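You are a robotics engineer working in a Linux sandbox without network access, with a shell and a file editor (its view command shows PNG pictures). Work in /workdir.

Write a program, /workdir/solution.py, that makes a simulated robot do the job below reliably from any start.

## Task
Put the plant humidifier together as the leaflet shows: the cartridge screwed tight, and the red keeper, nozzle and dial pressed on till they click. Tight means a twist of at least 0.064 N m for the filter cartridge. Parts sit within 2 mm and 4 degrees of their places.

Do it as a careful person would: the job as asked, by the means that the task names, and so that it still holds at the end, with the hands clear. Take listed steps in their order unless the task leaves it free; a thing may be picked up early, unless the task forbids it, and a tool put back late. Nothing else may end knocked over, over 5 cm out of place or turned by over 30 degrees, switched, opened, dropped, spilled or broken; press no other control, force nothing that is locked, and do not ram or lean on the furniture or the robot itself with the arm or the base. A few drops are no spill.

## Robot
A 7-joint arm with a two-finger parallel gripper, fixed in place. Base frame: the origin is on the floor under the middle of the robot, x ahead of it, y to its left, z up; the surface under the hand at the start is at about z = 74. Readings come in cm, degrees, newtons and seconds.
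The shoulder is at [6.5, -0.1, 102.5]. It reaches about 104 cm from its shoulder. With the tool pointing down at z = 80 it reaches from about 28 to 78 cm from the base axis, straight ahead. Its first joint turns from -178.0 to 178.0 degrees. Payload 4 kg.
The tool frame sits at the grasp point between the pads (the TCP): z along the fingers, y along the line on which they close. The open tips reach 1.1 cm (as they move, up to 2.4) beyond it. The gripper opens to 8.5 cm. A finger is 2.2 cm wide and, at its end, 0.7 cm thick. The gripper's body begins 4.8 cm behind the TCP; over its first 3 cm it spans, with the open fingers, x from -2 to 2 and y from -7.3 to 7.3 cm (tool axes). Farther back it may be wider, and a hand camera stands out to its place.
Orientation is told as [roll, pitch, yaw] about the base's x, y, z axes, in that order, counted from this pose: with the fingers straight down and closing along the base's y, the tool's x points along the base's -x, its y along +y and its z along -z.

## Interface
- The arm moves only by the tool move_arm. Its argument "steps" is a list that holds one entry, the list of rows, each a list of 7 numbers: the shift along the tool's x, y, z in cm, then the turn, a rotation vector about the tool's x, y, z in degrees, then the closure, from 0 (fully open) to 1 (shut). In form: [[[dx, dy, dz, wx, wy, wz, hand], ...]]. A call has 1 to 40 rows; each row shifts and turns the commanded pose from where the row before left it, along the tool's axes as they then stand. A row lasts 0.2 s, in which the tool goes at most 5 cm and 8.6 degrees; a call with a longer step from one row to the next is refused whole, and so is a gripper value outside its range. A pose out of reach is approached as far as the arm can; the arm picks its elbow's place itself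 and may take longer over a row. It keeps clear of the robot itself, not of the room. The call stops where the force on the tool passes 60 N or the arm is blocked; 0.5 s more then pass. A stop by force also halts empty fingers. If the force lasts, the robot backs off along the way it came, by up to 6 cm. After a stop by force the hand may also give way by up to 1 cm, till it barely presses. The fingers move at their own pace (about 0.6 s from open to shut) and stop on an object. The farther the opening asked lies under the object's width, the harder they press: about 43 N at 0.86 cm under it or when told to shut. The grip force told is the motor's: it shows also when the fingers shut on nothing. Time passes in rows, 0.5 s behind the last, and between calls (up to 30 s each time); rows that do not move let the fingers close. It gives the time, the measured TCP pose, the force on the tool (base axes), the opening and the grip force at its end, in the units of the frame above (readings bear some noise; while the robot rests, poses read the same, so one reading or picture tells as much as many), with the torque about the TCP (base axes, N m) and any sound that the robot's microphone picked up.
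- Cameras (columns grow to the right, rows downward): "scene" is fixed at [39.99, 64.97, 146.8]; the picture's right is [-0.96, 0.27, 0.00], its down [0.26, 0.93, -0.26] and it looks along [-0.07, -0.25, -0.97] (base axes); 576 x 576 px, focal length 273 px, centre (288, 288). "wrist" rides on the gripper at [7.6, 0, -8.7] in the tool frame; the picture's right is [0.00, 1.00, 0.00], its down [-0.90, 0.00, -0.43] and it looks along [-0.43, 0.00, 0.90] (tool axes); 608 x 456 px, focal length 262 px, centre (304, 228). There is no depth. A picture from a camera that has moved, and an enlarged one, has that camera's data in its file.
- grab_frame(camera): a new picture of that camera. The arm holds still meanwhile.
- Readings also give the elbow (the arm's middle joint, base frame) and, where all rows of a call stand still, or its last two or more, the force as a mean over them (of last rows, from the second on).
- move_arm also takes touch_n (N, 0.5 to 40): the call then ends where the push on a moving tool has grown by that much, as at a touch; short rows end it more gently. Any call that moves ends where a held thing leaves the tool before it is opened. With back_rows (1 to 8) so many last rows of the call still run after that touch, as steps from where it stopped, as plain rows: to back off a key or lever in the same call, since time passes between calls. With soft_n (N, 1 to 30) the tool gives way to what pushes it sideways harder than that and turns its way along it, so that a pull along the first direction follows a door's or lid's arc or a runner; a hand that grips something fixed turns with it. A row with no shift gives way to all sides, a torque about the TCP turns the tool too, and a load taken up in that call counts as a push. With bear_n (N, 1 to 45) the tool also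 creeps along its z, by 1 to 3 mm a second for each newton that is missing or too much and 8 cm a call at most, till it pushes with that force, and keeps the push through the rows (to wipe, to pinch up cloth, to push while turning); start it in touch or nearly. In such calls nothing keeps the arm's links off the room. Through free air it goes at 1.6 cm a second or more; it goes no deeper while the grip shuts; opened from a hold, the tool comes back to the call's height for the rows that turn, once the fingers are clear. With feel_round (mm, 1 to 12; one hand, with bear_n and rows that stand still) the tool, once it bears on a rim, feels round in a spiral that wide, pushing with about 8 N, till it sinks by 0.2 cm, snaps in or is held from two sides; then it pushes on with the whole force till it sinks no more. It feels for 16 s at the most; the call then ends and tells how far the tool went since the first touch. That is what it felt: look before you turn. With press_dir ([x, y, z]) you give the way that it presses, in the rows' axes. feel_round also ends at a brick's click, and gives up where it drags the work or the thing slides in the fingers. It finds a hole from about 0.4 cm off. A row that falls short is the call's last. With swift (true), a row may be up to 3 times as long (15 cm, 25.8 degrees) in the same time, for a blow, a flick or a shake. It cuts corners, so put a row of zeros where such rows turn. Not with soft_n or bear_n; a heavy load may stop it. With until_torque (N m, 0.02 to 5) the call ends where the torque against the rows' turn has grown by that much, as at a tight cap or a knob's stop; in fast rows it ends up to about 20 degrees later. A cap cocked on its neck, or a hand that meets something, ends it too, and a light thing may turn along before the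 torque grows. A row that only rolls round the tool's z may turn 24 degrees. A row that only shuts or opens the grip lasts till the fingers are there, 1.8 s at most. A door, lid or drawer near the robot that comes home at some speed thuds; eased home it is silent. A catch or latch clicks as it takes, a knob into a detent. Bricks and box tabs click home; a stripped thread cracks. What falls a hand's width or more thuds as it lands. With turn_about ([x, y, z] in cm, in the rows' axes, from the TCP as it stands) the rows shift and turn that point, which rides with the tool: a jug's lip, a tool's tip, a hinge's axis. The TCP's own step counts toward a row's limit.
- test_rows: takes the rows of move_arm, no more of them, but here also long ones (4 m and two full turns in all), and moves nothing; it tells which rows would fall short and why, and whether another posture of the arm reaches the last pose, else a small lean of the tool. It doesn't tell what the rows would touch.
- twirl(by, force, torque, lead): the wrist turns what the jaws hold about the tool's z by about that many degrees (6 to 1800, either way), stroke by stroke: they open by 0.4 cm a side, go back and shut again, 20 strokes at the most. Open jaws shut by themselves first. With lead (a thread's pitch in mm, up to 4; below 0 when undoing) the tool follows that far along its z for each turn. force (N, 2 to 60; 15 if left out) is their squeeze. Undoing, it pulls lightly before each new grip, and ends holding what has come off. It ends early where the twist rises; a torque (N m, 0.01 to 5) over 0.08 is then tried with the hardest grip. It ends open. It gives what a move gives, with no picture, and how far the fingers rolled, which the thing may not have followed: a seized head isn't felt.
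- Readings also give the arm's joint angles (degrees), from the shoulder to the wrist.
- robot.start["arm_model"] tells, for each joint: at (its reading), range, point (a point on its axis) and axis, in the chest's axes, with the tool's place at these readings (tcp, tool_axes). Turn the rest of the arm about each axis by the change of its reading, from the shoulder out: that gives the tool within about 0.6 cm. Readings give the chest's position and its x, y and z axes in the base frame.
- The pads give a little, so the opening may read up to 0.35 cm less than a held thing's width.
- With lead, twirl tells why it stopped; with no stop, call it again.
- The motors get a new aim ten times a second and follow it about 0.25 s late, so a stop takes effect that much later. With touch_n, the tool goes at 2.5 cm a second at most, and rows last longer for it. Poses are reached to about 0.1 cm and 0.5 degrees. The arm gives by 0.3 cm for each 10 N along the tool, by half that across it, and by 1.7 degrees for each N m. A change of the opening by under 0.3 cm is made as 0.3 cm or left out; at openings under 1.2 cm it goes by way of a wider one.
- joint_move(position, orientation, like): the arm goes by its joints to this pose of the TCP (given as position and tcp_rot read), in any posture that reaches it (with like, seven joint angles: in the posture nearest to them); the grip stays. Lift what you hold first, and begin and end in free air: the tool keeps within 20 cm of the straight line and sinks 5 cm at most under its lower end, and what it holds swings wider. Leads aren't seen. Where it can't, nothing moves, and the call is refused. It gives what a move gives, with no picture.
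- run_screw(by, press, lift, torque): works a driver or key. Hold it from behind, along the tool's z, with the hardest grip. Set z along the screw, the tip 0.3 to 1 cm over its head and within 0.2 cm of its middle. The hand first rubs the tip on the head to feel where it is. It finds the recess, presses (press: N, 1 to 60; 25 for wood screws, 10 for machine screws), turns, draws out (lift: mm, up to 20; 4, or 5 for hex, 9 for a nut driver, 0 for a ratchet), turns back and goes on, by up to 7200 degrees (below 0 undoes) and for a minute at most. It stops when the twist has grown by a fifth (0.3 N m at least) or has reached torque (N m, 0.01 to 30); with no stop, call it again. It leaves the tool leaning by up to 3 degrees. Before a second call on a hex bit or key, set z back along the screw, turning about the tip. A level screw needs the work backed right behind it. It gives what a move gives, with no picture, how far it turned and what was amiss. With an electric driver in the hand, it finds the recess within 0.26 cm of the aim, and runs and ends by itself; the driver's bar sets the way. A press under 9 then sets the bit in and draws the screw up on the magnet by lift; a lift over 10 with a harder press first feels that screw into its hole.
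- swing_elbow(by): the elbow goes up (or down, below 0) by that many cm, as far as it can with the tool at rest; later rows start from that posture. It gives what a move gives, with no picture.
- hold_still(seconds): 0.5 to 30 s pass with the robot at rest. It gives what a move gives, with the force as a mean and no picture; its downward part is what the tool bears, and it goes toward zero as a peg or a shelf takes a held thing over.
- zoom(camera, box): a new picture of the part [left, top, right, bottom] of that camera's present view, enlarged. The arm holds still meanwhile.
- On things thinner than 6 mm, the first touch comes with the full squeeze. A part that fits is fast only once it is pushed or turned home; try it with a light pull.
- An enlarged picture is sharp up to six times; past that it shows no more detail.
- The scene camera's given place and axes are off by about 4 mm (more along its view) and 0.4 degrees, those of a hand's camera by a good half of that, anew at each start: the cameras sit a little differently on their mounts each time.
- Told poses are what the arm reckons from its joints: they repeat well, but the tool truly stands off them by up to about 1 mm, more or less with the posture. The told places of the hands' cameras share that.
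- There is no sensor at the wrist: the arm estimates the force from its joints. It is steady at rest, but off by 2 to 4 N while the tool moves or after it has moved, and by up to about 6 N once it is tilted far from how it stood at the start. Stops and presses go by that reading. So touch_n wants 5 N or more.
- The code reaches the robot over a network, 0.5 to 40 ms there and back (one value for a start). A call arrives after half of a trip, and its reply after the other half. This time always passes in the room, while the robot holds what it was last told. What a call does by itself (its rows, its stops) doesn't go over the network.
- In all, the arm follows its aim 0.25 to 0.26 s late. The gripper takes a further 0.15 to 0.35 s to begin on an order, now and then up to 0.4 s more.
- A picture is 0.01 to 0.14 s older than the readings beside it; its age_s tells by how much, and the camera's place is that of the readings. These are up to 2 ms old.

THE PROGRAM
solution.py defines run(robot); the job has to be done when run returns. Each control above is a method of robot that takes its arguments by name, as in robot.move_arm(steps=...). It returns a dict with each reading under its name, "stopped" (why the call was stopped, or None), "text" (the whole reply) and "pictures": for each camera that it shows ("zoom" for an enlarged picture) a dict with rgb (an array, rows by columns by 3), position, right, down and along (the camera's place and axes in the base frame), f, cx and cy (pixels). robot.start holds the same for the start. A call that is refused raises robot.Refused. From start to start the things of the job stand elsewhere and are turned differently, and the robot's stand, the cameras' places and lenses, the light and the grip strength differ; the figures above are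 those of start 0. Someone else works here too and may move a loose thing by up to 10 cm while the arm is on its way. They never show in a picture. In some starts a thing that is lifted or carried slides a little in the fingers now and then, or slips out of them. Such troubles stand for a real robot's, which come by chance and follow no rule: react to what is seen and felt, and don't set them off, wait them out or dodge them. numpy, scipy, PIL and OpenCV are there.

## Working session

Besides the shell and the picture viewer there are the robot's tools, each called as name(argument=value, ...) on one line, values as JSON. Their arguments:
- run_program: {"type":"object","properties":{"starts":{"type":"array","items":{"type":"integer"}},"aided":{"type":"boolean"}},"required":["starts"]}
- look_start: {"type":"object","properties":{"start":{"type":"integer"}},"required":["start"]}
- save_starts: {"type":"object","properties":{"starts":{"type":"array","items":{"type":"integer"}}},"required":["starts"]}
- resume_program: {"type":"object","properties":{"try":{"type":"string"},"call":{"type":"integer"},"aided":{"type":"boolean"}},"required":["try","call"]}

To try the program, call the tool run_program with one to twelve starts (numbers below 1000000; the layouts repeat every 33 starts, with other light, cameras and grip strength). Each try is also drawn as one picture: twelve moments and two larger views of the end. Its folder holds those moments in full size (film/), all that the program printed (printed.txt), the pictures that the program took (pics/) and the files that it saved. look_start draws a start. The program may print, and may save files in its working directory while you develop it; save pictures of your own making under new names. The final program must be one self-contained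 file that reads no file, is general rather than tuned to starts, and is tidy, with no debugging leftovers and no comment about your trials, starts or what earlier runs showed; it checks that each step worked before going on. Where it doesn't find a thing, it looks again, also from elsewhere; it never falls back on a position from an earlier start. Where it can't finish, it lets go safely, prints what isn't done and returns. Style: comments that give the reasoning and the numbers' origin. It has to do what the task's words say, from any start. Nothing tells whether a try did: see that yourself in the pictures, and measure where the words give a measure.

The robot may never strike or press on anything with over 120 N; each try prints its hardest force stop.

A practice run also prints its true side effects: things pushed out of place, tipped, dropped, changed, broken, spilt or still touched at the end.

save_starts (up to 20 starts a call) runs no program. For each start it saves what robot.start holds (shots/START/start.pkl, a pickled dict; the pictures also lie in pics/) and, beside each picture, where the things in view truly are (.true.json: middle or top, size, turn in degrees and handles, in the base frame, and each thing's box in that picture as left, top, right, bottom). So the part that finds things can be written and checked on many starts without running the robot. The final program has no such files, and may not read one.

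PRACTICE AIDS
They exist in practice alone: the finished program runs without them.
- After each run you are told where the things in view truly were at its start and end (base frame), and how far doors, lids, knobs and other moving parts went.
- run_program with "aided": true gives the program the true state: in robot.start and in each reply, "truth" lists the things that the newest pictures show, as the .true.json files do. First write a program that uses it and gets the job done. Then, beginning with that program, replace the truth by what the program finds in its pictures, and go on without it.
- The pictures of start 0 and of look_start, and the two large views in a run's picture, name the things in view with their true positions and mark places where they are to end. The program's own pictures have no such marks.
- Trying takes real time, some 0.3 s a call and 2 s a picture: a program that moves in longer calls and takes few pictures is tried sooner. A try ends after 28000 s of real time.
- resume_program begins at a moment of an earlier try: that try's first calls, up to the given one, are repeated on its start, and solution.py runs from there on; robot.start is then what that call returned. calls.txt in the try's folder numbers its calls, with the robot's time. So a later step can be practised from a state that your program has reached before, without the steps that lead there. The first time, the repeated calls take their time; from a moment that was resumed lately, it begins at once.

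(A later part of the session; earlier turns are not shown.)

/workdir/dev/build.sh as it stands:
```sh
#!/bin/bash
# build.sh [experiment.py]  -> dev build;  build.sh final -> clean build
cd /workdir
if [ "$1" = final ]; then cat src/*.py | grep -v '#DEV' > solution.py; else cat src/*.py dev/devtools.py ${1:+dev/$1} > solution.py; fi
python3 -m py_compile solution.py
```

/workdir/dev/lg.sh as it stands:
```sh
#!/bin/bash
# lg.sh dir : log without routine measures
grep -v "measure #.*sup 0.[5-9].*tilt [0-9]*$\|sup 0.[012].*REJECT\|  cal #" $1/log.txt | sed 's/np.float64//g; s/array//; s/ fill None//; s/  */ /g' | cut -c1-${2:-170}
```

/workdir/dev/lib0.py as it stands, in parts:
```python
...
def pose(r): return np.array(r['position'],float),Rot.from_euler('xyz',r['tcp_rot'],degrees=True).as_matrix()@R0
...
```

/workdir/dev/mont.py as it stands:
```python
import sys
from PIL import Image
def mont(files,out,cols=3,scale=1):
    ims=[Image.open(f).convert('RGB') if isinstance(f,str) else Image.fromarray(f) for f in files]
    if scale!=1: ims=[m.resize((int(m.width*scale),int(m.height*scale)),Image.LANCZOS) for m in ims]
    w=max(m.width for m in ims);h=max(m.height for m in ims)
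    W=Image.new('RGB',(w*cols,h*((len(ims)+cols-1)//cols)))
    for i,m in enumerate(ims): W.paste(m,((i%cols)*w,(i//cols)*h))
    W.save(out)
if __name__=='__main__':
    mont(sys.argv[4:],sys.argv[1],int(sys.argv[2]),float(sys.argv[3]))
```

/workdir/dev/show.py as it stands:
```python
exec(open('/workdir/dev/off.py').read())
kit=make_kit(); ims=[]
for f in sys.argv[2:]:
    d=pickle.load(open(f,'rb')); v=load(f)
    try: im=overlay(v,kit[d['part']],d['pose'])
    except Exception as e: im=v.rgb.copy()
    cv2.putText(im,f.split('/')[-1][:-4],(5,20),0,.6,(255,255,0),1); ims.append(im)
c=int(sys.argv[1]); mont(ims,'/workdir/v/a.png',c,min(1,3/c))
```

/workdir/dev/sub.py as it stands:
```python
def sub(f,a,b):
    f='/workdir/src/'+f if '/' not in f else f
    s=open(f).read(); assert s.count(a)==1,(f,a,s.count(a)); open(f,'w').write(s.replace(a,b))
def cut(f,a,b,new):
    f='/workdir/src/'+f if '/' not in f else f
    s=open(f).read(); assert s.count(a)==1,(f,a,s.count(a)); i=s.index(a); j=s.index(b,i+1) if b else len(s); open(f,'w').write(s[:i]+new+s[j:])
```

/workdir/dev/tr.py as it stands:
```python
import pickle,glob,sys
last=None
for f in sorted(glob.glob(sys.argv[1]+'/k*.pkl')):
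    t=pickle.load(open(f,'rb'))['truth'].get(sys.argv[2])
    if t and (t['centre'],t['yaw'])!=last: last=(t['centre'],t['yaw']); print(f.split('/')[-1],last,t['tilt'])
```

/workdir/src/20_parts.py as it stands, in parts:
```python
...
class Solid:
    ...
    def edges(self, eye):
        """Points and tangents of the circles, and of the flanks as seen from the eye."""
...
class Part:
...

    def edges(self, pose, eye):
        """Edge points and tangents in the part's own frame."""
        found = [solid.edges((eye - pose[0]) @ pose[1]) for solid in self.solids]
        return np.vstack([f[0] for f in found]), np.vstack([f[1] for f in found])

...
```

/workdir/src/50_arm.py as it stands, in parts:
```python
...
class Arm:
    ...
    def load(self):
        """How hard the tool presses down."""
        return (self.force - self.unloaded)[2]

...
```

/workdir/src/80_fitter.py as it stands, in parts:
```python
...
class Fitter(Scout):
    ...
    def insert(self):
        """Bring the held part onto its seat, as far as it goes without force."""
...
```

```bash
cd /workdir; ls runs/018_start0 | head -30
```

```text
calls.txt
film
film.png
k001_survey.pkl
k002_measure_base.pkl
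k003_measure_float_ring.pkl
k004_measure_keeper.pkl
k005_measure_tank.pkl
k006_measure_pipe.pkl
k007_measure_lid.pkl
k008_measure_lid.pkl
k009_measure_lid.pkl
k010_measure_lid.pkl
k011_measure_nozzle.pkl
k012_measure_dial.pkl
k013_survey.pkl
k014_measure_lid.pkl
k015_measure_lid.pkl
k016_measure_lid.pkl
k017_measure_lid.pkl
k018_measure_lid.pkl
k019_measure_lid.pkl
k020_measure_lid.pkl
k021_survey.pkl
k022_measure_cartridge.pkl
k023_measure_lid.pkl
k024_cal_base.pkl
k025_glance.pkl
k026_cal_base.pkl
k027_cal_base.pkl
```

```bash
cd /workdir && sed -n '/^ 257 </,/^ 270 TROU/p' runs/018_start0/log.txt | cut -c1-200; echo; dev/lg.sh runs/018_start1 | grep -A8 "by': 30" | head -20; sed -n "/'by': 30,/,/TROU/p" runs/018_start1/log.txt | cut -c1-200 | head -30; grep -n "seat #" runs/018_start{0,1,2,8}/log.txt | cut -c1-200
```

```text
 317 > twirl {'by': 30, 'force': 30, 'torque': 0.11, 'lead': 1.5}
 317 < 549.80 [52.0, 30.71, 82.15] [1.5, -0.7, 152.1] F [1.02, -0.73, -1.66] M [0.2, 0.37, -0.21] w 3.85 0.00 ['fingers rolled: 2.0', 'strokes: 2', 'stopped: the twist at
 329 TROUBLE the cartridge did not stay on its seat
 339 across 11 [ 33. 34. -14. 66. 15. 88. 47.] off [ -8. 1. -14. -0. 7. 1. -5.]
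 343 move cartridge 0.61 tilt 0.00 None
 347 across 2 [ 24. 44. -17. 79. 14. 59. 50.] off [ -9. 1. -17. -1. 14. 1. -10.]
 355 took cartridge 2.55 43.90 miss [ 0.01 -0. -0.02]
 355 peek 2 0 2
 357 across 1 [ 22. 43. -17. 80. 14. 59. 52.] off [-10. 2. -17. -1. 14. 1. -10.]
 317    > twirl {'by': 30, 'force': 30, 'torque': 0.11, 'lead': 1.5}
 317    < 549.80 [52.0, 30.71, 82.15] [1.5, -0.7, 152.1] F [1.02, -0.73, -1.66] M [0.2, 0.37, -0.21] w 3.85 0.00 ['fingers rolled: 2.0', 'strokes: 2', 'stopped: the twist at the wrist rose to the torq
 325   measure #101 tank sup 0.73 fill 0.85/0.00 moved [0.01 0.03 0.  ] turn 0.0 ERR [-0.03 -0.1  -0.08] ang 0 tilt 0
 326   measure #102 pipe sup 0.80 fill 0.97/0.00 moved [0.02 0.05 0.  ] turn 0.0 ERR [ 0.09 -0.11 -0.08] ang 0 tilt 0
 327   measure #103 lid sup 0.82 fill 1.00/0.00 moved [0.01 0.03 0.  ] turn 0.0 ERR [ 0.03 -0.19 -0.08] ang 0 tilt 0
 328   measure #104 nozzle sup 0.64 fill 1.00/0.00 moved [0.   0.03 0.  ] turn 0.0 ERR [ 0.05 -0.1  -0.03] ang 0 tilt 0
 329   seat #105 cartridge sup 0.18 fill 0.73/0.00 moved [-0.01  0.01  0.64] turn 0.0 ERR [0.19 0.32 0.56] ang 0 tilt 0 REJECT
 329 TROUBLE the cartridge did not stay on its seat
runs/018_start0/log.txt:46: 105   seat #42 float ring sup 0.93 fill 0.90/0.00 moved [-0.    0.03 -0.05] turn 0.0 ERR [-0.01  0.04  0.02] ang 0 tilt 0
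runs/018_start0/log.txt:65: 162   seat #55 keeper sup 0.80 fill 0.95/0.00 moved [ 0.    0.02 -0.11] turn 0.0 ERR [-0.04  0.04 -0.05] ang 0 tilt 0
runs/018_start0/log.txt:108: 270   seat #86 cartridge sup 0.27 fill 0.90/0.00 moved [-0.02  0.01 -0.07] turn 0.0 ERR [ 0.4   0.43 -0.01] ang 0 tilt 0 REJECT
runs/018_start1/log.txt:54: 140   seat #47 float ring sup 0.88 fill 0.91/0.00 moved [-0.01 -0.03  0.11] turn 0.0 ERR [-0.08 -0.08  0.03] ang 0 tilt 0
runs/018_start1/log.txt:74: 191   seat #62 keeper sup 0.32 fill 1.00/0.00 moved [-0.01  0.02 -0.18] turn 0.0 ERR [-0.3  -0.2  -0.25] ang 0 tilt 0
runs/018_start1/log.txt:135: 329   seat #105 cartridge sup 0.18 fill 0.73/0.00 moved [-0.01  0.01  0.64] turn 0.0 ERR [0.19 0.32 0.56] ang 0 tilt 0 REJECT
runs/018_start2/log.txt:38:  88   seat #33 float ring sup 0.95 fill 0.92/0.00 moved [-0.03  0.01 -0.02] turn 0.0 ERR [ 0.05 -0.03 -0.03] ang 0 tilt 0
runs/018_start2/log.txt:58: 139   seat #46 keeper sup 0.87 fill 0.99/0.00 moved [0.03 0.02 0.06] turn 0.0 ERR [-0.03 -0.03  0.04] ang 0 tilt 0
runs/018_start2/log.txt:102: 242   seat #74 cartridge sup 0.38 fill 0.91/0.00 moved [ 0.   -0.01  0.32] turn 0.0 ERR [0.27 0.09 0.31] ang 0 tilt 0
runs/018_start2/log.txt:139: 355   seat #89 tank sup 0.88 fill 0.65/0.00 moved [-0.02  0.02  0.01] turn 0.0 ERR [ 0.01 -0.06 -0.01] ang 0 tilt 0
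runs/018_start2/log.txt:153: 399   seat #100 pipe sup 0.91 fill 0.13/0.00 moved [-0.01  0.01  0.06] turn 0.0 ERR [0.   0.03 0.04] ang 0 tilt 0
runs/018_start2/log.txt:195: 522   seat #133 lid sup 0.86 fill 0.85/0.00 moved [-0.05  0.04  0.01] turn 0.0 ERR [-0.04 -0.04 -0.  ] ang 0 tilt 0
runs/018_start2/log.txt:217: 582   seat #143 nozzle sup 0.67 fill 1.00/0.00 moved [-0.   -0.01  0.03] turn 0.0 ERR [-0.03  0.    0.06] ang 0 tilt 0
runs/018_start2/log.txt:243: 659   seat #154 dial sup 0.10 fill 0.51/0.01 moved [-0.    0.   -0.03] turn 0.0 ERR [0.32 0.69 0.01] ang 0 tilt 0 REJECT
runs/018_start8/log.txt:46: 105   seat #36 float ring sup 0.23 fill 0.82/0.02 moved [-0.01 -0.01  0.4 ] turn 0.0 ERR [0.22 0.07 0.41] ang 0 tilt 0 REJECT
runs/018_start8/log.txt:68: 164   seat #53 float ring sup 0.24 fill 0.91/0.01 moved [ 0.    0.01 -0.02] turn 0.0 ERR [-0.14 -0.06 -0.  ] ang 0 tilt 0 REJECT
runs/018_start8/log.txt:89: 217   seat #70 float ring sup 0.94 fill 0.90/0.00 moved [ 0.   -0.08  0.05] turn 0.0 ERR [ 0.01 -0.07  0.06] ang 0 tilt 0
runs/018_start8/log.txt:107: 264   seat #83 keeper sup 0.86 fill 1.00/0.00 moved [-0.04  0.05  0.05] turn 0.0 ERR [-0.01  0.02  0.06] ang 0 tilt 0
runs/018_start8/log.txt:156: 377   seat #114 cartridge sup 0.74 fill 0.80/0.00 moved [ 0.01 -0.01  0.1 ] turn 0.0 ERR [0.02 0.12 0.11] ang 0 tilt 0
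runs/018_start8/log.txt:172: 424   seat #127 tank sup 0.87 fill 0.72/0.00 moved [ 0.03 -0.07  0.04] turn 0.0 ERR [-0.08  0.02  0.05] ang 0 tilt 0
runs/018_start8/log.txt:186: 478   seat #138 pipe sup 0.87 fill 0.08/0.00 moved [-0.03 -0.07  0.14] turn 0.0 ERR [0.04 0.   0.15] ang 0 tilt 0
runs/018_start8/log.txt:199: 520   seat #148 lid sup 0.86 fill 0.89/0.00 moved [-0.    0.03  0.02] turn 0.0 ERR [0.02 0.05 0.03] ang 0 tilt 0
runs/018_start8/log.txt:224: 589   seat #160 nozzle sup 0.65 fill 0.93/0.00 moved [ 0.   -0.03 -0.01] turn 0.0 ERR [0.01 0.02 0.06] ang 0 tilt 0
runs/018_start8/log.txt:242: 645   seat #171 dial sup 0.56 fill 1.00/0.00 moved [-0.03 -0.01  0.03] turn 0.0 ERR [-0.03  0.05 -0.01] ang 0 tilt 0
```

```bash
cd /workdir && sed -n '56,74p' runs/018_start1/log.txt | cut -c1-190; echo; sed -n '30,46p;58,68p' runs/018_start8/log.txt | cut -c1-190; echo; sed -n '100,108p' runs/018_start0/log.txt | cut -c1-190; echo; sed -n '219,243p' runs/018_start2/log.txt | cut -c1-190
```

```text
 144   measure #49 keeper sup 0.82 fill 1.00/0.00 moved [-0.02  0.05  0.  ] turn 0.0 ERR [ 0.01 -0.07 -0.08] ang 0 tilt 0
 145   measure #50 cartridge sup 0.76 fill 0.96/0.00 moved [0. 0. 0.] turn 0.0 ERR [-0.11 -0.08 -0.09] ang 0 tilt 90
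 146   measure #51 tank sup 0.80 fill 0.79/0.00 moved [-0.01  0.01  0.  ] turn 0.0 ERR [-0.04 -0.13 -0.08] ang 0 tilt 0
 147   measure #52 pipe sup 0.83 fill 0.96/0.00 moved [0.03 0.01 0.  ] turn 0.0 ERR [ 0.09 -0.15 -0.08] ang 0 tilt 0
 148   measure #53 lid sup 0.85 fill 1.00/0.00 moved [0.01 0.02 0.  ] turn 0.0 ERR [ 0.04 -0.23 -0.08] ang 0 tilt 0
 149   measure #54 nozzle sup 0.59 fill 1.00/0.00 moved [0.01 0.02 0.  ] turn 0.0 ERR [ 0.05 -0.14 -0.03] ang 0 tilt 0
 150   measure #55 dial sup 0.56 fill 0.75/0.00 moved [0.03 0.01 0.  ] turn 0.0 ERR [ 0.01 -0.16 -0.08] ang 0 tilt 0
 150 move keeper 0.32 tilt 5.00 None
 159   measure #58 keeper sup 0.77 fill 1.00/0.00 moved [-0.05  0.01  0.  ] turn 0.0 ERR [-0.04 -0.06 -0.08] ang 0 tilt 0
 165   took keeper 1.36 38.00 miss [-0.01  0.04 -0.01]
 165   peek 2 0 0
 170   grip #59 keeper sup 0.65 fill None moved [-0.03  0.03 -0.02] turn 0.0 ERR [-0.12 -0.07 -0.06] ang 0 tilt 0
 171   measure #60 base sup 0.71 fill 0.26/0.00 moved [-0.04  0.03  0.  ] turn -0.3 ERR [-0.11 -0.05 -0.08] ang 1 tilt 0
 176   grip #61 keeper sup 0.71 fill None moved [-0.01  0.01 -0.  ] turn 0.1 ERR [-0.14 -0.02 -0.05] ang 0 tilt 0
 180   above [-0.    0.03  0.44]
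 182   down [0.02 0.04 0.63] [1.  0.8 0.6] True
 183    < 257.80 [51.36, 37.09, 81.97] [-0.3, 5.1, -141.0] F [2.2, 1.7, 2.1] M [0.02, 0.25, -0.05] w 1.36 38.30 ['heard: snap']
 184   press 10.00 8.05 -0.01 [2.7 3.  1.9] True
 191   seat #62 keeper sup 0.32 fill 1.00/0.00 moved [-0.01  0.02 -0.18] turn 0.0 ERR [-0.3  -0.2  -0.25] ang 0 tilt 0

  66   measure #27 nozzle sup 0.18 fill 0.00/0.00 moved [-0.68  0.12  0.  ] turn 0.0 ERR [ 47.47 -10.51   0.06] ang 0 tilt 0 REJECT
  67   measure #28 dial sup 0.61 fill 0.98/0.00 moved [-0.08 -0.02  0.  ] turn 0.0 ERR [0.04 0.06 0.01] ang 0 tilt 0
  68   measure #29 nozzle sup 0.75 fill 1.00/0.00 moved [-0.05  0.11  0.  ] turn 0.0 ERR [ 0.02 -0.01  0.06] ang 0 tilt 0
  68 move float ring 0.44 tilt 0.00 None
  72   across 8 [ 56.  34. -13.  64.   7.  82.  25.] off [ -7.   1. -13.  -0.   7.   0.  -5.]
  77   measure #32 float ring sup 0.86 fill 0.99/0.00 moved [ 0.06 -0.09  0.  ] turn 0.0 ERR [-0.03 -0.05  0.01] ang 0 tilt 0
  83   took float ring 2.18 40.20 miss [0.01 0.07 0.01]
  83   peek 2 0 0
  85   across 16 [ 52.  50.  16.  70. -14.  62. -52.] off [  7.   0.  16.   0. -14.   1.   9.]
  86   grip #33 float ring sup 0.82 fill None moved [-0.01 -0.02  0.06] turn 0.1 ERR [-0.1  -0.    0.01] ang 0 tilt 0
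  87   measure #34 base sup 0.71 fill 0.38/0.00 moved [-0.01 -0.09  0.  ] turn -0.3 ERR [ 0.02 -0.01  0.01] ang -0 tilt 0
  89   across 1 [ 51.  50.  16.  66. -13.  66. -52.] off [  7.   0.  16.   1. -13.   1.   8.]
  92   grip #35 float ring sup 0.79 fill None moved [0.01 0.   0.01] turn 0.1 ERR [-0.11 -0.03  0.08] ang 0 tilt 0
  96   above [0.02 0.03 0.41]
  98   down [0.   0.01 1.68] [-1.1 -0.9 -1.5] True
 100   press 10.00 6.96 0.83 [1.1 3.  0.1] False
 105   seat #36 float ring sup 0.23 fill 0.82/0.02 moved [-0.01 -0.01  0.4 ] turn 0.0 ERR [0.22 0.07 0.41] ang 0 tilt 0 REJECT
 126   across 18 [ 61.  48.  26.  75. -13.  55. -54.] off [ 13.   1.  26.   1. -24.   0.  17.]
 130   measure #49 float ring sup 0.95 fill 0.91/0.02 moved [-0.12  0.03  0.  ] turn 0.0 ERR [-0.01 -0.    0.01] ang 0 tilt 0
 138   took float ring 2.18 40.50 miss [-0.02 -0.03 -0.04]
 138   peek 2 0 0
 140   across 1 [ 61.  46.  21.  76.  -7.  56. -59.] off [ 11.   1.  21.   1. -18.  -0.  13.]
 145   grip #50 float ring sup 0.84 fill None moved [ 0.1  -0.05  0.02] turn 0.4 ERR [-0.11  0.03  0.04] ang 0 tilt 0
 146   measure #51 base sup 0.70 fill 0.25/0.00 moved [-0.05 -0.1   0.  ] turn 0.5 ERR [ 0.01 -0.01  0.01] ang -0 tilt 0
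 151   grip #52 float ring sup 0.83 fill None moved [ 0.   -0.    0.01] turn 0.0 ERR [-0.08 -0.01  0.06] ang 0 tilt 0
 155   above [ 0.   -0.    0.38]
 157   down [0.02 0.03 0.72] [0.5 2.  2.4] False
 164   seat #53 float ring sup 0.24 fill 0.91/0.01 moved [ 0.    0.01 -0.02] turn 0.0 ERR [-0.14 -0.06 -0.  ] ang 0 tilt 0 REJECT

 256    < 441.50 [39.33, 50.27, 82.3] [-0.3, -1.3, -169.2] F [0.57, 0.15, 0.61] M [0.07, -0.02, -0.08] w 3.84 0.00 ['fingers rolled: 332.0', 'strokes: 4', 'stopped: the twist at the wrist ro
 257    > twirl {'by': 30, 'force': 30, 'torque': 0.11, 'lead': 1.5}
 257    < 453.70 [39.27, 50.27, 82.28] [-0.2, -1.2, -174.4] F [0.14, 0.98, -0.14] M [0.02, -0.02, -0.09] w 3.84 0.00 ['fingers rolled: 2.0', 'strokes: 2', 'stopped: the twist at the wrist ro
 265   measure #81 base sup 0.73 fill 0.98/0.00 moved [0.35 0.3  0.  ] turn -0.3 ERR [0.08 0.15 0.07] ang 9 tilt 0
 266   measure #82 tank sup 0.78 fill 0.84/0.00 moved [-0.01 -0.    0.  ] turn 0.0 ERR [0.02 0.19 0.07] ang 0 tilt 0
 267   measure #83 pipe sup 0.75 fill 0.99/0.00 moved [ 0.03 -0.05  0.  ] turn 0.0 ERR [ 0.13 -0.08  0.07] ang 0 tilt 0
 268   measure #84 nozzle sup 0.64 fill 0.99/0.00 moved [ 0.01 -0.02  0.  ] turn 0.0 ERR [0.11 0.1  0.12] ang 0 tilt 0
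 269   measure #85 dial sup 0.62 fill 1.00/0.00 moved [ 0.04 -0.04  0.  ] turn 0.0 ERR [0.23 0.08 0.07] ang 0 tilt 0
 270   seat #86 cartridge sup 0.27 fill 0.90/0.00 moved [-0.02  0.01 -0.07] turn 0.0 ERR [ 0.4   0.43 -0.01] ang 0 tilt 0 REJECT

 584   across 7 [ 51.   9. -14. 112.   6.  24.  -6.] off [-13.   1. -14.  -1.   6.   0.  -6.]
 586   measure #145 base sup 0.65 fill 0.30/0.12 moved [ 0.01 -0.    0.  ] turn 0.3 ERR [ 0.07 -0.11 -0.01] ang 8 tilt 0
 586 move dial 0.82 tilt -30.00 None
 590   across 10 [ 67.  42. -16.  57.   7. 112.  -6.] off [ -7.   1. -16.  -0.   7.   0.  -6.]
 595   measure #148 dial sup 0.57 fill 0.99/0.00 moved [-0.17 -0.08  0.  ] turn 0.0 ERR [-0.08 -0.15 -0.01] ang 0 tilt 0
 603   took dial 2.55 29.10 miss [ 0.04 -0.03  0.01]
 603   peek 2 -45 0
 605   across 16 [ 52.  38. -26.  92.  55.  60.  70.] off [-16.   3. -26.  -1.  16.  10. -11.]
 611   grip #150 dial sup 0.58 fill None moved [-0.07 -0.02  0.07] turn 0.9 ERR [ 0.05 -0.06  0.07] ang 1 tilt 1
 612   measure #151 base sup 0.31 fill 0.29/0.03 moved [-0.04  0.01  0.  ] turn -0.3 ERR [ 0.03 -0.09 -0.01] ang 8 tilt 0
 614   across 2 [ 57.  37. -21.  88.  49.  61.  74.] off [-13.   2. -21.  -1.  13.   7.  -9.]
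 620   grip #153 dial sup 0.57 fill None moved [-0.08  0.01  0.03] turn 0.0 ERR [ 0.01 -0.1   0.13] ang 0 tilt 1
 628   above [0.02 0.04 0.44]
 630   down [0.02 0.08 1.05] [-0.8  0.3  0.1] True
 632   press 10.00 6.78 1.03 [ 1.9  0.1 10.3] False
 634   press 14.00 6.78 1.03 [ 0.2  0.  13.6] False
 637    < 1030.30 [38.62, 44.71, 79.97] [0.6, -29.9, -6.9] F [0.32, 2.76, 8.73] M [-0.39, 0.24, -0.28] w 2.55 28.50 ['the tool went since the first touch: [-0.29, -0.74, -0.83]', 'stopped in
 638   felt [-0.16 -0.63  0.23] [ 0.  -0.3  0.9]
 642   down [-0.15 -0.62  0.23] [-0.1  0.1  0. ] True
 644   press 10.00 5.96 0.22 [ 0.2 -1.2 10.6] False
 646   press 14.50 5.96 0.22 [-0.6  0.2 14.7] False
 648   press 19.00 5.95 0.21 [ 1.7  0.4 17.4] False
 650   press 23.50 5.92 0.18 [ 1.   0.5 22.8] False
 652   press 28.00 5.91 0.17 [-0.1  0.1 28.8] False
 659   seat #154 dial sup 0.10 fill 0.51/0.01 moved [-0.    0.   -0.03] turn 0.0 ERR [0.32 0.69 0.01] ang 0 tilt 0 REJECT
```

```bash
cd /workdir && cat dev/off.py dev/t_meas.py; grep -h "fingers rolled" runs/01[5-8]*/log.txt | sed 's/.*\[.fingers/fingers/' | cut -c1-60 | paste -sd' ' | cut -c1-1500
```

```text
# offline helper: loads the source files into a namespace
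import glob, pickle, sys, os, time
src=''.join(open(f).read() for f in sorted(glob.glob('/workdir/src/*.py')))+open('/workdir/dev/devtools.py').read()
exec(compile(src,'src','exec'))
sys.path.insert(0,'/workdir/dev')
from mont import mont
def load(f):
    d=pickle.load(open(f,'rb'))['view']; v=View(dict(f=d['f'],cx=d['centre'][0],cy=d['centre'][1],rgb=d.get('rgb')),d['camera'],d['hand'])
    if 'jpg' in d: v.rgb=cv2.imdecode(d['jpg'],1)
    if isinstance(v.hand,tuple): v.hand=placed(hand_balls(d['opening']),v.hand)
    return v
def overlay(view,part,pose,obstacles=(),k=1.0,img=None,col=(255,0,255)):
    im=cv2.resize(view.rgb,None,fx=k,fy=k,interpolation=cv2.INTER_CUBIC) if img is None else img
    o=Outline(view,part,pose,obstacles)
    for p in o.pixels(pose):
        cv2.circle(im,(int(round((p[0]*k-.5)*16)),int(round((p[1]*k-.5)*16))),14,col,-1,cv2.LINE_AA,4)
    return im
GR=float(os.environ.get('GR',2.5))
exec(open('/workdir/dev/off.py').read())
import collections
RES=[]
def log_fit(what, view, part, guess, fit, share, needed, hand=None, **more): RES.append((fit,share))
class FakeArm:
    def close_up(self,*a): return self.v
def replay(d, only=None):
    s=Scout.__new__(Scout); s.arm=FakeArm(); s.bench=Bench(); s.kit=s.bench.kit; s.base=s.bench.base; s.held=None; T={}
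    for f in sorted(glob.glob(d+'/k*.pkl')):
        k=pickle.load(open(f,'rb')); T.update(k['truth'])
        if 'tone' in k: s.tone=k['tone']
        if int(f.split('/')[-1][1:4])>int(os.environ.get('UPTO',999)): break
        if '_measure_' not in f or (only and k['part'] not in only): continue
        for n,p in s.kit.items(): p.pose=true_pose(p,T[TRUE[n]]) if TRUE[n] in T else None; p.tumbled=False
        p=s.kit[k['part']]; tp=p.pose; p.tumbled=k.get('anyhow',p.name=='cartridge'); s.calibrated=k.get('calibrated',int(f.split('/')[-1][1:4])>20)
        s.arm.v=load(f); s.measure(p,k['guess'],k.get('span',1.3),0,anyhow=p.tumbled)
        fit,share=RES[-1]; mid=lambda q:q[0]+q[1][:,2]*p.height/2
        e=mid(fit.pose)-mid(tp) if tp else np.full(3,99.)
        yield f,p,fit,share,e,angle_between(fit.pose[1][:,2],tp[1][:,2]) if tp else 0,norm(mid(k['guess'])-mid(tp)) if tp else 99
if __name__=='__main__':
    only=[a for a in sys.argv[1:] if '/' not in a]
    for d in [a for a in sys.argv[1:] if '/' in a]:
        R=collections.defaultdict(list)
        for f,p,fit,share,e,ang,off in replay(d,only):
            R[p.name,off<2].append((fit.support,norm(e[:2]),ang,f.split('/')[-1][1:4]))
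        print(d)
        for (n,right),v in sorted(R.items()):
            a=np.array([x[:3] for x in v])
            if right: print('  ',n,len(v),'sup %.2f (#%s) %.2f'%(a[:,0].min(),v[a[:,0].argmin()][3],np.median(a[:,0])),'err %.2f max %.2f'%(np.median(a[:,1]),a[:,1].max()),np.round(a[:,2]).astype(int)[:24] if a[:,2].max()>0 else '')
            else: print('  ',n,len(v),'WRONG sup max %.2f (#%s)'%(a[:,0].max(),v[a[:,0].argmax()][3]))
fingers rolled: 360.0', 'strokes: 3'] fingers rolled: 360.0', 'strokes: 3'] fingers rolled: 325.0', 'strokes: 5', 'stopped: the twist at fingers rolled: 2.0', 'strokes: 2', 'stopped: the twist at t fingers rolled: 360.0', 'strokes: 3'] fingers rolled: 360.0', 'strokes: 3'] fingers rolled: 332.0', 'strokes: 4', 'stopped: the twist at fingers rolled: 2.0', 'strokes: 2', 'stopped: the twist at t fingers rolled: 360.0', 'strokes: 3'] fingers rolled: 360.0', 'strokes: 3'] fingers rolled: 326.0', 'strokes: 4', 'stopped: the twist at fingers rolled: 2.0', 'strokes: 2', 'stopped: the twist at t fingers rolled: 360.0', 'strokes: 3'] fingers rolled: 360.0', 'strokes: 3'] fingers rolled: 326.0', 'strokes: 4', 'stopped: the twist at fingers rolled: 2.0', 'strokes: 2', 'stopped: the twist at t fingers rolled: 360.0', 'strokes: 4'] fingers rolled: 360.0', 'strokes: 4'] fingers rolled: 360.0', 'strokes: 4'] fingers rolled: 2.0', 'strokes: 2', 'stopped: the twist at t fingers rolled: 2.0', 'strokes: 2', 'stopped: the twist at t
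```

```bash
cd /workdir && python3 - <<'E'
import sys; sys.path.insert(0,'dev')
from sub import *
sub('20_parts.py','''        found = [solid.edges((eye - pose[0]) @ pose[1]) for solid in self.solids]
''','''        found = [solid.edges((eye - pose[0]) @ pose[1]) for solid in self.solids[skip:]]
        for middle, half_sizes in self.boxes:
            for axis, a, b in product(range(3), (-1, 1), (-1, 1)):
                signs = np.roll([[t, a, b] for t in np.linspace(-0.85, 0.85, 14)], axis, 1)
                found.append((middle + signs * half_sizes, [np.eye(3)[axis]] * len(signs)))
''')
sub('20_parts.py','''    def edges(self, pose, eye):
        """Edge points and tangents in the part's own frame."""''','''    def edges(self, pose, eye, skip=0):
        """Edge points and tangents in the part's own frame, without so many of its solids."""''')
E
dev/build.sh; python3 dev/show.py 3 runs/018_start0/k02[467]_cal* runs/018_start0/k081* runs/018_start2/k145* runs/018_start2/k151*
```

```text
(no output)
```

View /workdir/v/a.png

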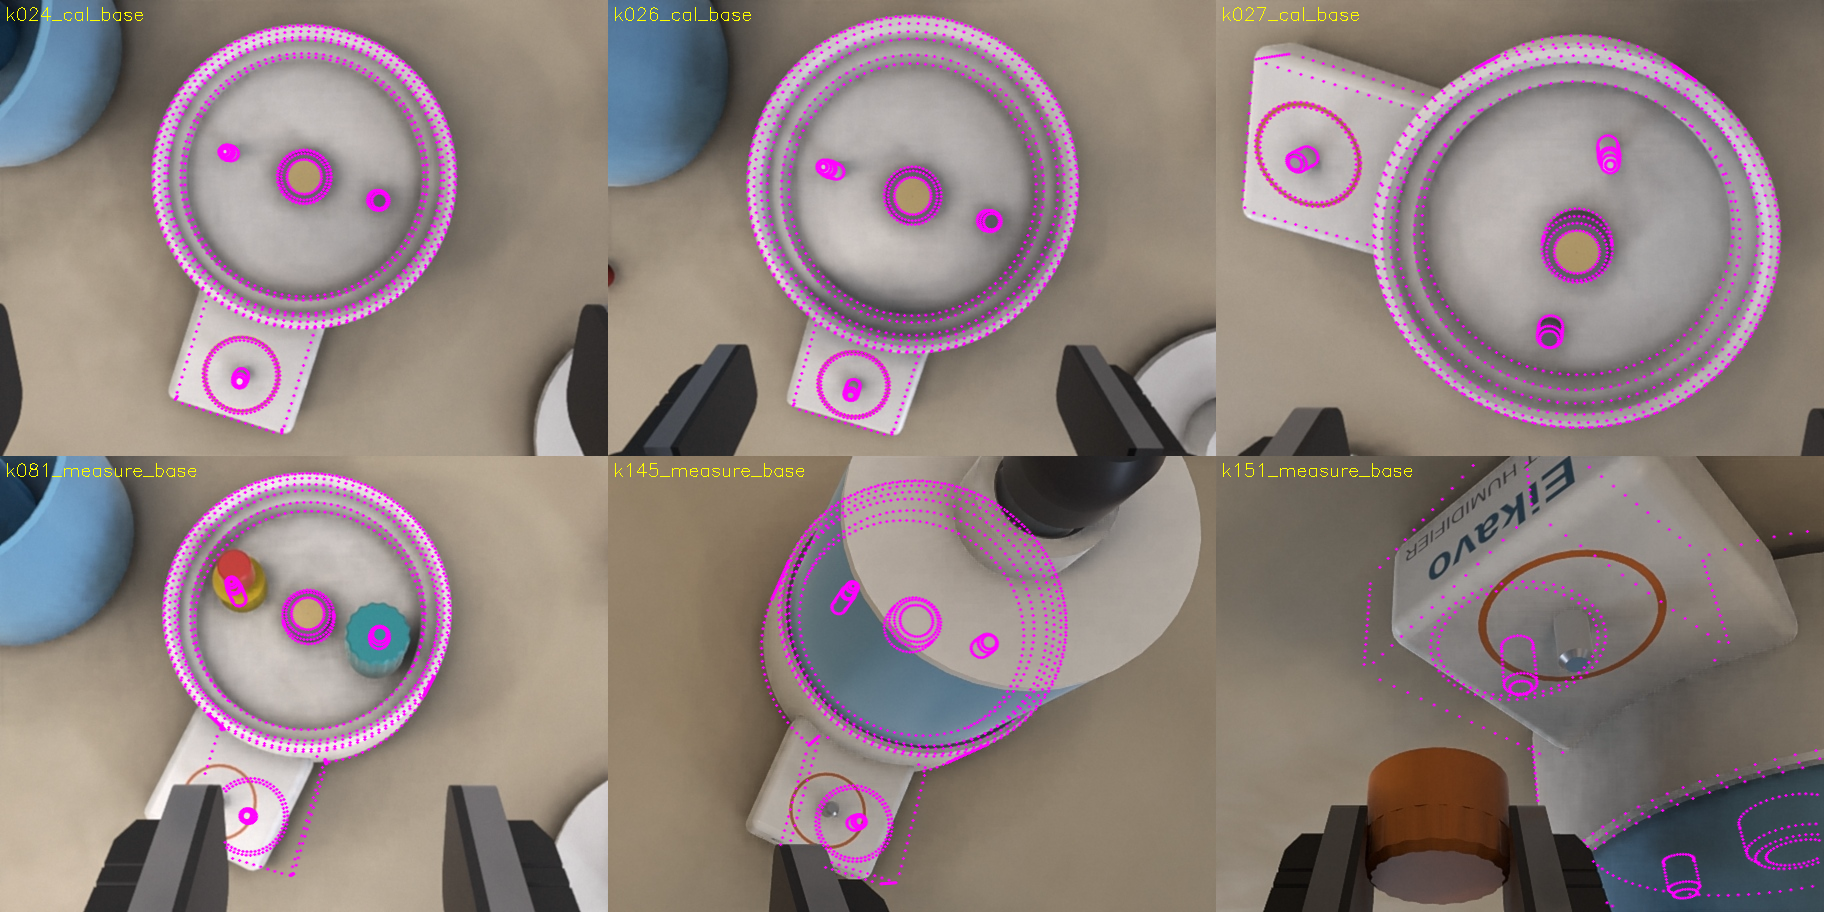

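```bash
cd /workdir && grep -n "first touch" runs/018_start2/log.txt | cut -c1-600; grep -n "feel_round" runs/018_start2/calls.txt | cut -c1-400; grep -h "heard" runs/01*/log.txt | sed 's/.*heard/heard/' | sort | uniq -c; python3 dev/tr.py runs/018_start2 'mist dial' | tail -4;  python3 dev/tr.py runs/018_start8 'mist dial' | tail -3
```

```text
123: 300    < 546.00 [45.24, 51.45, 89.26] [0.1, 11.0, -126.3] F [0.83, 2.46, 6.45] M [-0.01, -0.06, -0.04] w 3.43 28.90 ['the tool went since the first touch: [-0.01, -0.12, -0.01]']
235: 637    < 1030.30 [38.62, 44.71, 79.97] [0.6, -29.9, -6.9] F [0.32, 2.76, 8.73] M [-0.39, 0.24, -0.28] w 2.55 28.50 ['the tool went since the first touch: [-0.29, -0.74, -0.83]', 'stopped in row 2: it sank and bears again, or is held from two sides; the commanded pose is now the measured one']
      1 heard: snap', 'stops so far: 1, the hardest at 67 N']
     12 heard: snap']
k150_grip_dial.pkl ([40.4, 43.7, 79.8], 7.0) 1
k152_glance.pkl ([39.1, 45.4, 90.3], 7.0) 1
k153_grip_dial.pkl ([39.1, 45.4, 79.7], 7.0) 1
k154_seat_dial.pkl ([38.9, 44.6, 77.7], 8.0) 0
k168_grip_dial.pkl ([48.2, 34.4, 81.9], -108.0) 0
k170_grip_dial.pkl ([48.3, 34.5, 79.8], -107.0) 0
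k171_seat_dial.pkl ([48.2, 34.4, 77.8], -107.0) 0
```

```bash
cd /workdir && python3 - <<'E'
import pickle,glob
for d,fs in (('018_start2',['k153','k154','k155','k160']),('018_start8',['k170','k171'])):
    for f in fs:
        for g in glob.glob(f'runs/{d}/{f}*'):
            t=pickle.load(open(g,'rb'))['truth']
            print(g, {n:(t[n]['centre'],t[n].get('yaw')) for n in ('mist dial','humidifier base') if n in t})
print(t['mist dial'])
E
sed -n '228,242p' runs/018_start8/log.txt | cut -c1-170; sed -n '118,130p' runs/018_start2/log.txt | cut -c1-170; tail -5 runs/018_start2/calls.txt | cut -c1-200; ls runs/018_start2 | grep -v pkl
```

```text
runs/018_start2/k153_grip_dial.pkl {'mist dial': ([39.1, 45.4, 79.7], 7.0), 'humidifier base': ([43.5, 50.3, 77.0], -52.0)}
runs/018_start2/k154_seat_dial.pkl {'mist dial': ([38.9, 44.6, 77.7], 8.0), 'humidifier base': ([43.5, 50.3, 77.0], -52.0)}
runs/018_start2/k155_survey.pkl {'mist dial': ([38.9, 44.6, 77.7], 8.0), 'humidifier base': ([43.5, 50.3, 77.0], -52.0)}
runs/018_start2/k160_measure_dial.pkl {'mist dial': ([38.9, 44.6, 77.7], 8.0), 'humidifier base': ([43.5, 50.3, 77.0], -52.0)}
runs/018_start8/k170_grip_dial.pkl {'mist dial': ([48.3, 34.5, 79.8], -107.0), 'humidifier base': ([51.8, 39.7, 77.0], -34.0)}
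runs/018_start8/k171_seat_dial.pkl {'mist dial': ([48.2, 34.4, 77.8], -107.0), 'humidifier base': ([51.8, 39.7, 77.0], -35.0)}
{'name': 'mist dial', 'centre': [48.2, 34.4, 77.8], 'size': [2.6, 2.6, 1.8], 'yaw': -107.0, 'tilt': 0, 'foot_top_z': [76.8, 78.7], 'call': 645}
 594 move dial 0.79 tilt -15.00 None
 603   measure #166 dial sup 0.49 fill 0.99/0.00 moved [ 0.01 -0.08  0.  ] turn 0.0 ERR [ 0.02 -0.02  0.01] ang 0 tilt 0
 609   took dial 2.57 39.40 miss [0.06 0.03 0.07]
 609   peek 0 0 2
 612   across 25 [ 54.  38.  38.  88. -42.  64. -84.] off [ 23.   3.  38.   2. -24.   9.  19.]
 618   grip #168 dial sup 0.60 fill None moved [-0.02 -0.04  0.13] turn 0.1 ERR [-0.02  0.03  0.08] ang 0 tilt 0
 619   measure #169 base sup 0.79 fill 0.14/0.00 moved [-0.03  0.01  0.  ] turn -0.0 ERR [0.03 0.16 0.01] ang 0 tilt 0
 624   grip #170 dial sup 0.59 fill None moved [ 0.01 -0.06  0.04] turn 0.2 ERR [-0.05 -0.06  0.12] ang 0 tilt 0
 630   above [0.01 0.01 0.38]
 632   down [0.07 0.02 1.01] [0.4 0.8 0.2] True
 634   press 10.00 6.14 0.42 [ 1.5  1.5 -0.6] False
 636   press 10.00 5.96 0.24 [1.2 1.4 8.2] False
 637    < 1016.30 [48.17, 34.15, 79.85] [-0.5, -15.6, 99.2] F [0.8, -1.7, 14.4] M [-0.19, -0.31, 0.17] w 2.57 38.60 ['heard: snap']
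 638   press 14.50 5.84 0.12 [ 1.7 -0.1 13.4] True
 645   seat #171 dial sup 0.56 fill 1.00/0.00 moved [-0.03 -0.01  0.03] turn 0.0 ERR [-0.03  0.05 -0.01] ang 0 tilt 0
 285   press 10.00 15.31 0.60 [0.  0.1 9.5] False
 287   press 14.00 15.31 0.60 [ 0.6 -0.4 14.1] False
 293   down [0.04 0.02 0.59] [ 0.3 -0.5  1.3] True
 295   press 10.00 15.28 0.57 [1.  1.1 8.3] False
 297   press 14.00 15.27 0.56 [ 0.2  0.2 13.9] False
 300    < 546.00 [45.24, 51.45, 89.26] [0.1, 11.0, -126.3] F [0.83, 2.46, 6.45] M [-0.01, -0.06, -0.04] w 3.43 28.90 ['the tool went since the first touch: [-0.01, -0.12,
 301   felt [ 0.14 -0.03  0.56] [4. 4. 4.]
 305   down [ 0.03 -0.08  0.56] [ 1.   1.5 -1.6] True
 307   press 10.00 15.21 0.50 [2.4 3.6 8.2] False
 309   press 14.00 15.20 0.49 [-0.2 -0.8 14. ] False
 311   caught 0.50
 313   peek 8 0 0
 318   grip #86 tank sup 0.57 fill None moved [ 0.04  0.04 -0.07] turn 0.6 ERR [-0.01 -0.07  0.41] ang 1 tilt 1
762 1247.2 s zoom
763 1247.6 s zoom
764 1249.8 s move_arm
765 1251.0 s hold_still
766 1251.1 s grab_frame
calls.txt
film
film.png
log.txt
pics
printed.txt
solution.py
```

```bash
cd /workdir && sed -n '108,117p;130,139p' runs/018_start2/log.txt | cut -c1-170; grep -h "grip #" runs/018_start{2,8}/log.txt | cut -c1-130 | grep -v "float ring\|keeper"; python3 dev/show.py 3 runs/018_start2/k08[2-8]_grip* runs/018_start2/k09*_grip* | head
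```

```text
 249   measure #79 nozzle sup 0.71 fill 1.00/0.00 moved [-0.08 -0.01  0.  ] turn 0.0 ERR [-0.01 -0.05  0.04] ang 0 tilt 0
 249 move tank 0.10 tilt 10.00 None
 258   measure #82 tank sup 0.87 fill 0.67/0.00 moved [-0.   -0.01  0.  ] turn 0.0 ERR [-0.01 -0.02 -0.01] ang 0 tilt 0
 264   took tank 3.43 28.00 miss [-0.05 -0.03 -0.01]
 264   peek 8 0 0
 269   grip #83 tank sup 0.58 fill None moved [-0.04 -0.01 -0.07] turn 0.1 ERR [-0.01  0.02  0.56] ang 0 tilt 0
 270   measure #84 base sup 0.81 fill 0.40/0.07 moved [0.03 0.05 0.  ] turn 0.0 ERR [ 0.03 -0.03 -0.01] ang 5 tilt 0
 275   grip #85 tank sup 0.57 fill None moved [ 0.   -0.01 -0.02] turn 0.0 ERR [0.01 0.02 0.57] ang 0 tilt 0
 281   above [-0.04 -0.02  0.38]
 283   down [0.03 0.05 0.61] [-0.5 -0.4  1.2] True
 318   grip #86 tank sup 0.57 fill None moved [ 0.04  0.04 -0.07] turn 0.6 ERR [-0.01 -0.07  0.41] ang 1 tilt 1
 319   measure #87 base sup 0.80 fill 0.42/0.05 moved [0.15 0.   0.  ] turn 0.1 ERR [ 0.03 -0.06 -0.01] ang 7 tilt 0
 324   grip #88 tank sup 0.62 fill None moved [-0.   -0.02 -0.12] turn 0.0 ERR [-0.01 -0.06  0.35] ang 0 tilt 0
 328   above [0.03 0.02 0.43]
 330   down [0.04 0.04 0.3 ] [ 0.7 -0.5  1.4] True
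 332   press 10.00 15.20 0.30 [-0.8  0.9 10.4] False
 334   press 14.00 15.20 0.30 [ 1.3  1.4 11.9] False
 346   down [0.03 0.04 0.3 ] [ 0.1 -0.8  3.2] True
 348   press 10.00 15.19 0.29 [ 0.8  1.2 10.6] False
 355   seat #89 tank sup 0.88 fill 0.65/0.00 moved [-0.02  0.02  0.01] turn 0.0 ERR [ 0.01 -0.06 -0.01] ang 0 tilt 0
 174   grip #57 cartridge sup 0.74 fill None moved [-0.03  0.06  0.06] turn 0.2 ERR [-0.03  0.01  0.06] ang 0 tilt 0
 214   grip #66 cartridge sup 0.71 fill None moved [-0.   -0.03 -0.01] turn 0.3 ERR [ 0.05 -0.05 -0.05] ang 0 tilt 0
 220   grip #68 cartridge sup 0.69 fill None moved [ 0.01  0.   -0.  ] turn 0.2 ERR [-0.04 -0.09  0.  ] ang 0 tilt 0
 269   grip #83 tank sup 0.58 fill None moved [-0.04 -0.01 -0.07] turn 0.1 ERR [-0.01  0.02  0.56] ang 0 tilt 0
 275   grip #85 tank sup 0.57 fill None moved [ 0.   -0.01 -0.02] turn 0.0 ERR [0.01 0.02 0.57] ang 0 tilt 0
 318   grip #86 tank sup 0.57 fill None moved [ 0.04  0.04 -0.07] turn 0.6 ERR [-0.01 -0.07  0.41] ang 1 tilt 1
 324   grip #88 tank sup 0.62 fill None moved [-0.   -0.02 -0.12] turn 0.0 ERR [-0.01 -0.06  0.35] ang 0 tilt 0
 381   grip #97 pipe sup 0.37 fill None moved [-0.07  0.05  0.14] turn 0.2 ERR [-0.08 -0.03 -0.01] ang 0 tilt 0
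 387   grip #99 pipe sup 0.52 fill None moved [ 0.13  0.05 -0.02] turn 0.2 ERR [0.03 0.03 0.  ] ang 1 tilt 0
 473   grip #130 lid sup 0.79 fill None moved [-0.03  0.01  0.05] turn 0.1 ERR [ 0.01 -0.06  0.07] ang 1 tilt 1
 479   grip #132 lid sup 0.79 fill None moved [-0. -0.  0.] turn 0.1 ERR [-0.07 -0.08 -0.02] ang 0 tilt 0
 545   grip #140 nozzle sup 0.69 fill None moved [0.03 0.07 0.13] turn 0.1 ERR [-0.    0.03  0.13] ang 0 tilt 0
 551   grip #142 nozzle sup 0.68 fill None moved [0.03 0.03 0.05] turn 1.5 ERR [0.05 0.04 0.22] ang 2 tilt 0
 611   grip #150 dial sup 0.58 fill None moved [-0.07 -0.02  0.07] turn 0.9 ERR [ 0.05 -0.06  0.07] ang 1 tilt 1
 620   grip #153 dial sup 0.57 fill None moved [-0.08  0.01  0.03] turn 0.0 ERR [ 0.01 -0.1   0.13] ang 0 tilt 1
 301   grip #94 cartridge sup 0.73 fill None moved [0.06 0.01 0.04] turn 0.2 ERR [ 0.1  -0.04 -0.06] ang 0 tilt 0
 344   grip #104 cartridge sup 0.72 fill None moved [-0.    0.    0.04] turn 0.6 ERR [-0.07  0.01  0.11] ang 1 tilt 0
 352   grip #106 cartridge sup 0.76 fill None moved [-0. -0. -0.] turn 0.0 ERR [-0.07 -0.01  0.06] ang 0 tilt 1
 405   grip #124 tank sup 0.85 fill None moved [-0.   -0.01  0.04] turn 0.2 ERR [-0.07 -0.03  0.06] ang 0 tilt 0
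 411   grip #126 tank sup 0.84 fill None moved [-0.   -0.01 -0.  ] turn 0.0 ERR [-0.03 -0.01  0.03] ang 0 tilt 1
 450   grip #135 pipe sup 0.51 fill None moved [ 0.04 -0.04  0.07] turn 0.1 ERR [ 0.05 -0.07  0.09] ang 1 tilt 0
 456   grip #137 pipe sup 0.63 fill None moved [0. 0. 0.] turn 0.0 ERR [-0.03 -0.05  0.06] ang 0 tilt 0
 501   grip #145 lid sup 0.73 fill None moved [ 0.01 -0.02  0.07] turn 0.2 ERR [-0.01 -0.07  0.05] ang 0 tilt 0
 507   grip #147 lid sup 0.75 fill None moved [ 0. -0.  0.] turn 0.1 ERR [-0.02 -0.02  0.13] ang 0 tilt 0
 556   grip #157 nozzle sup 0.75 fill None moved [-0.02 -0.04  0.09] turn 0.6 ERR [-0.01 -0.01  0.05] ang 0 tilt 0
 564   grip #159 nozzle sup 0.75 fill None moved [ 0.01 -0.    0.  ] turn 0.1 ERR [-0.   -0.03  0.07] ang 0 tilt 1
 618   grip #168 dial sup 0.60 fill None moved [-0.02 -0.04  0.13] turn 0.1 ERR [-0.02  0.03  0.08] ang 0 tilt 0
 624   grip #170 dial sup 0.59 fill None moved [ 0.01 -0.06  0.04] turn 0.2 ERR [-0.05 -0.06  0.12] ang 0 tilt 0
```

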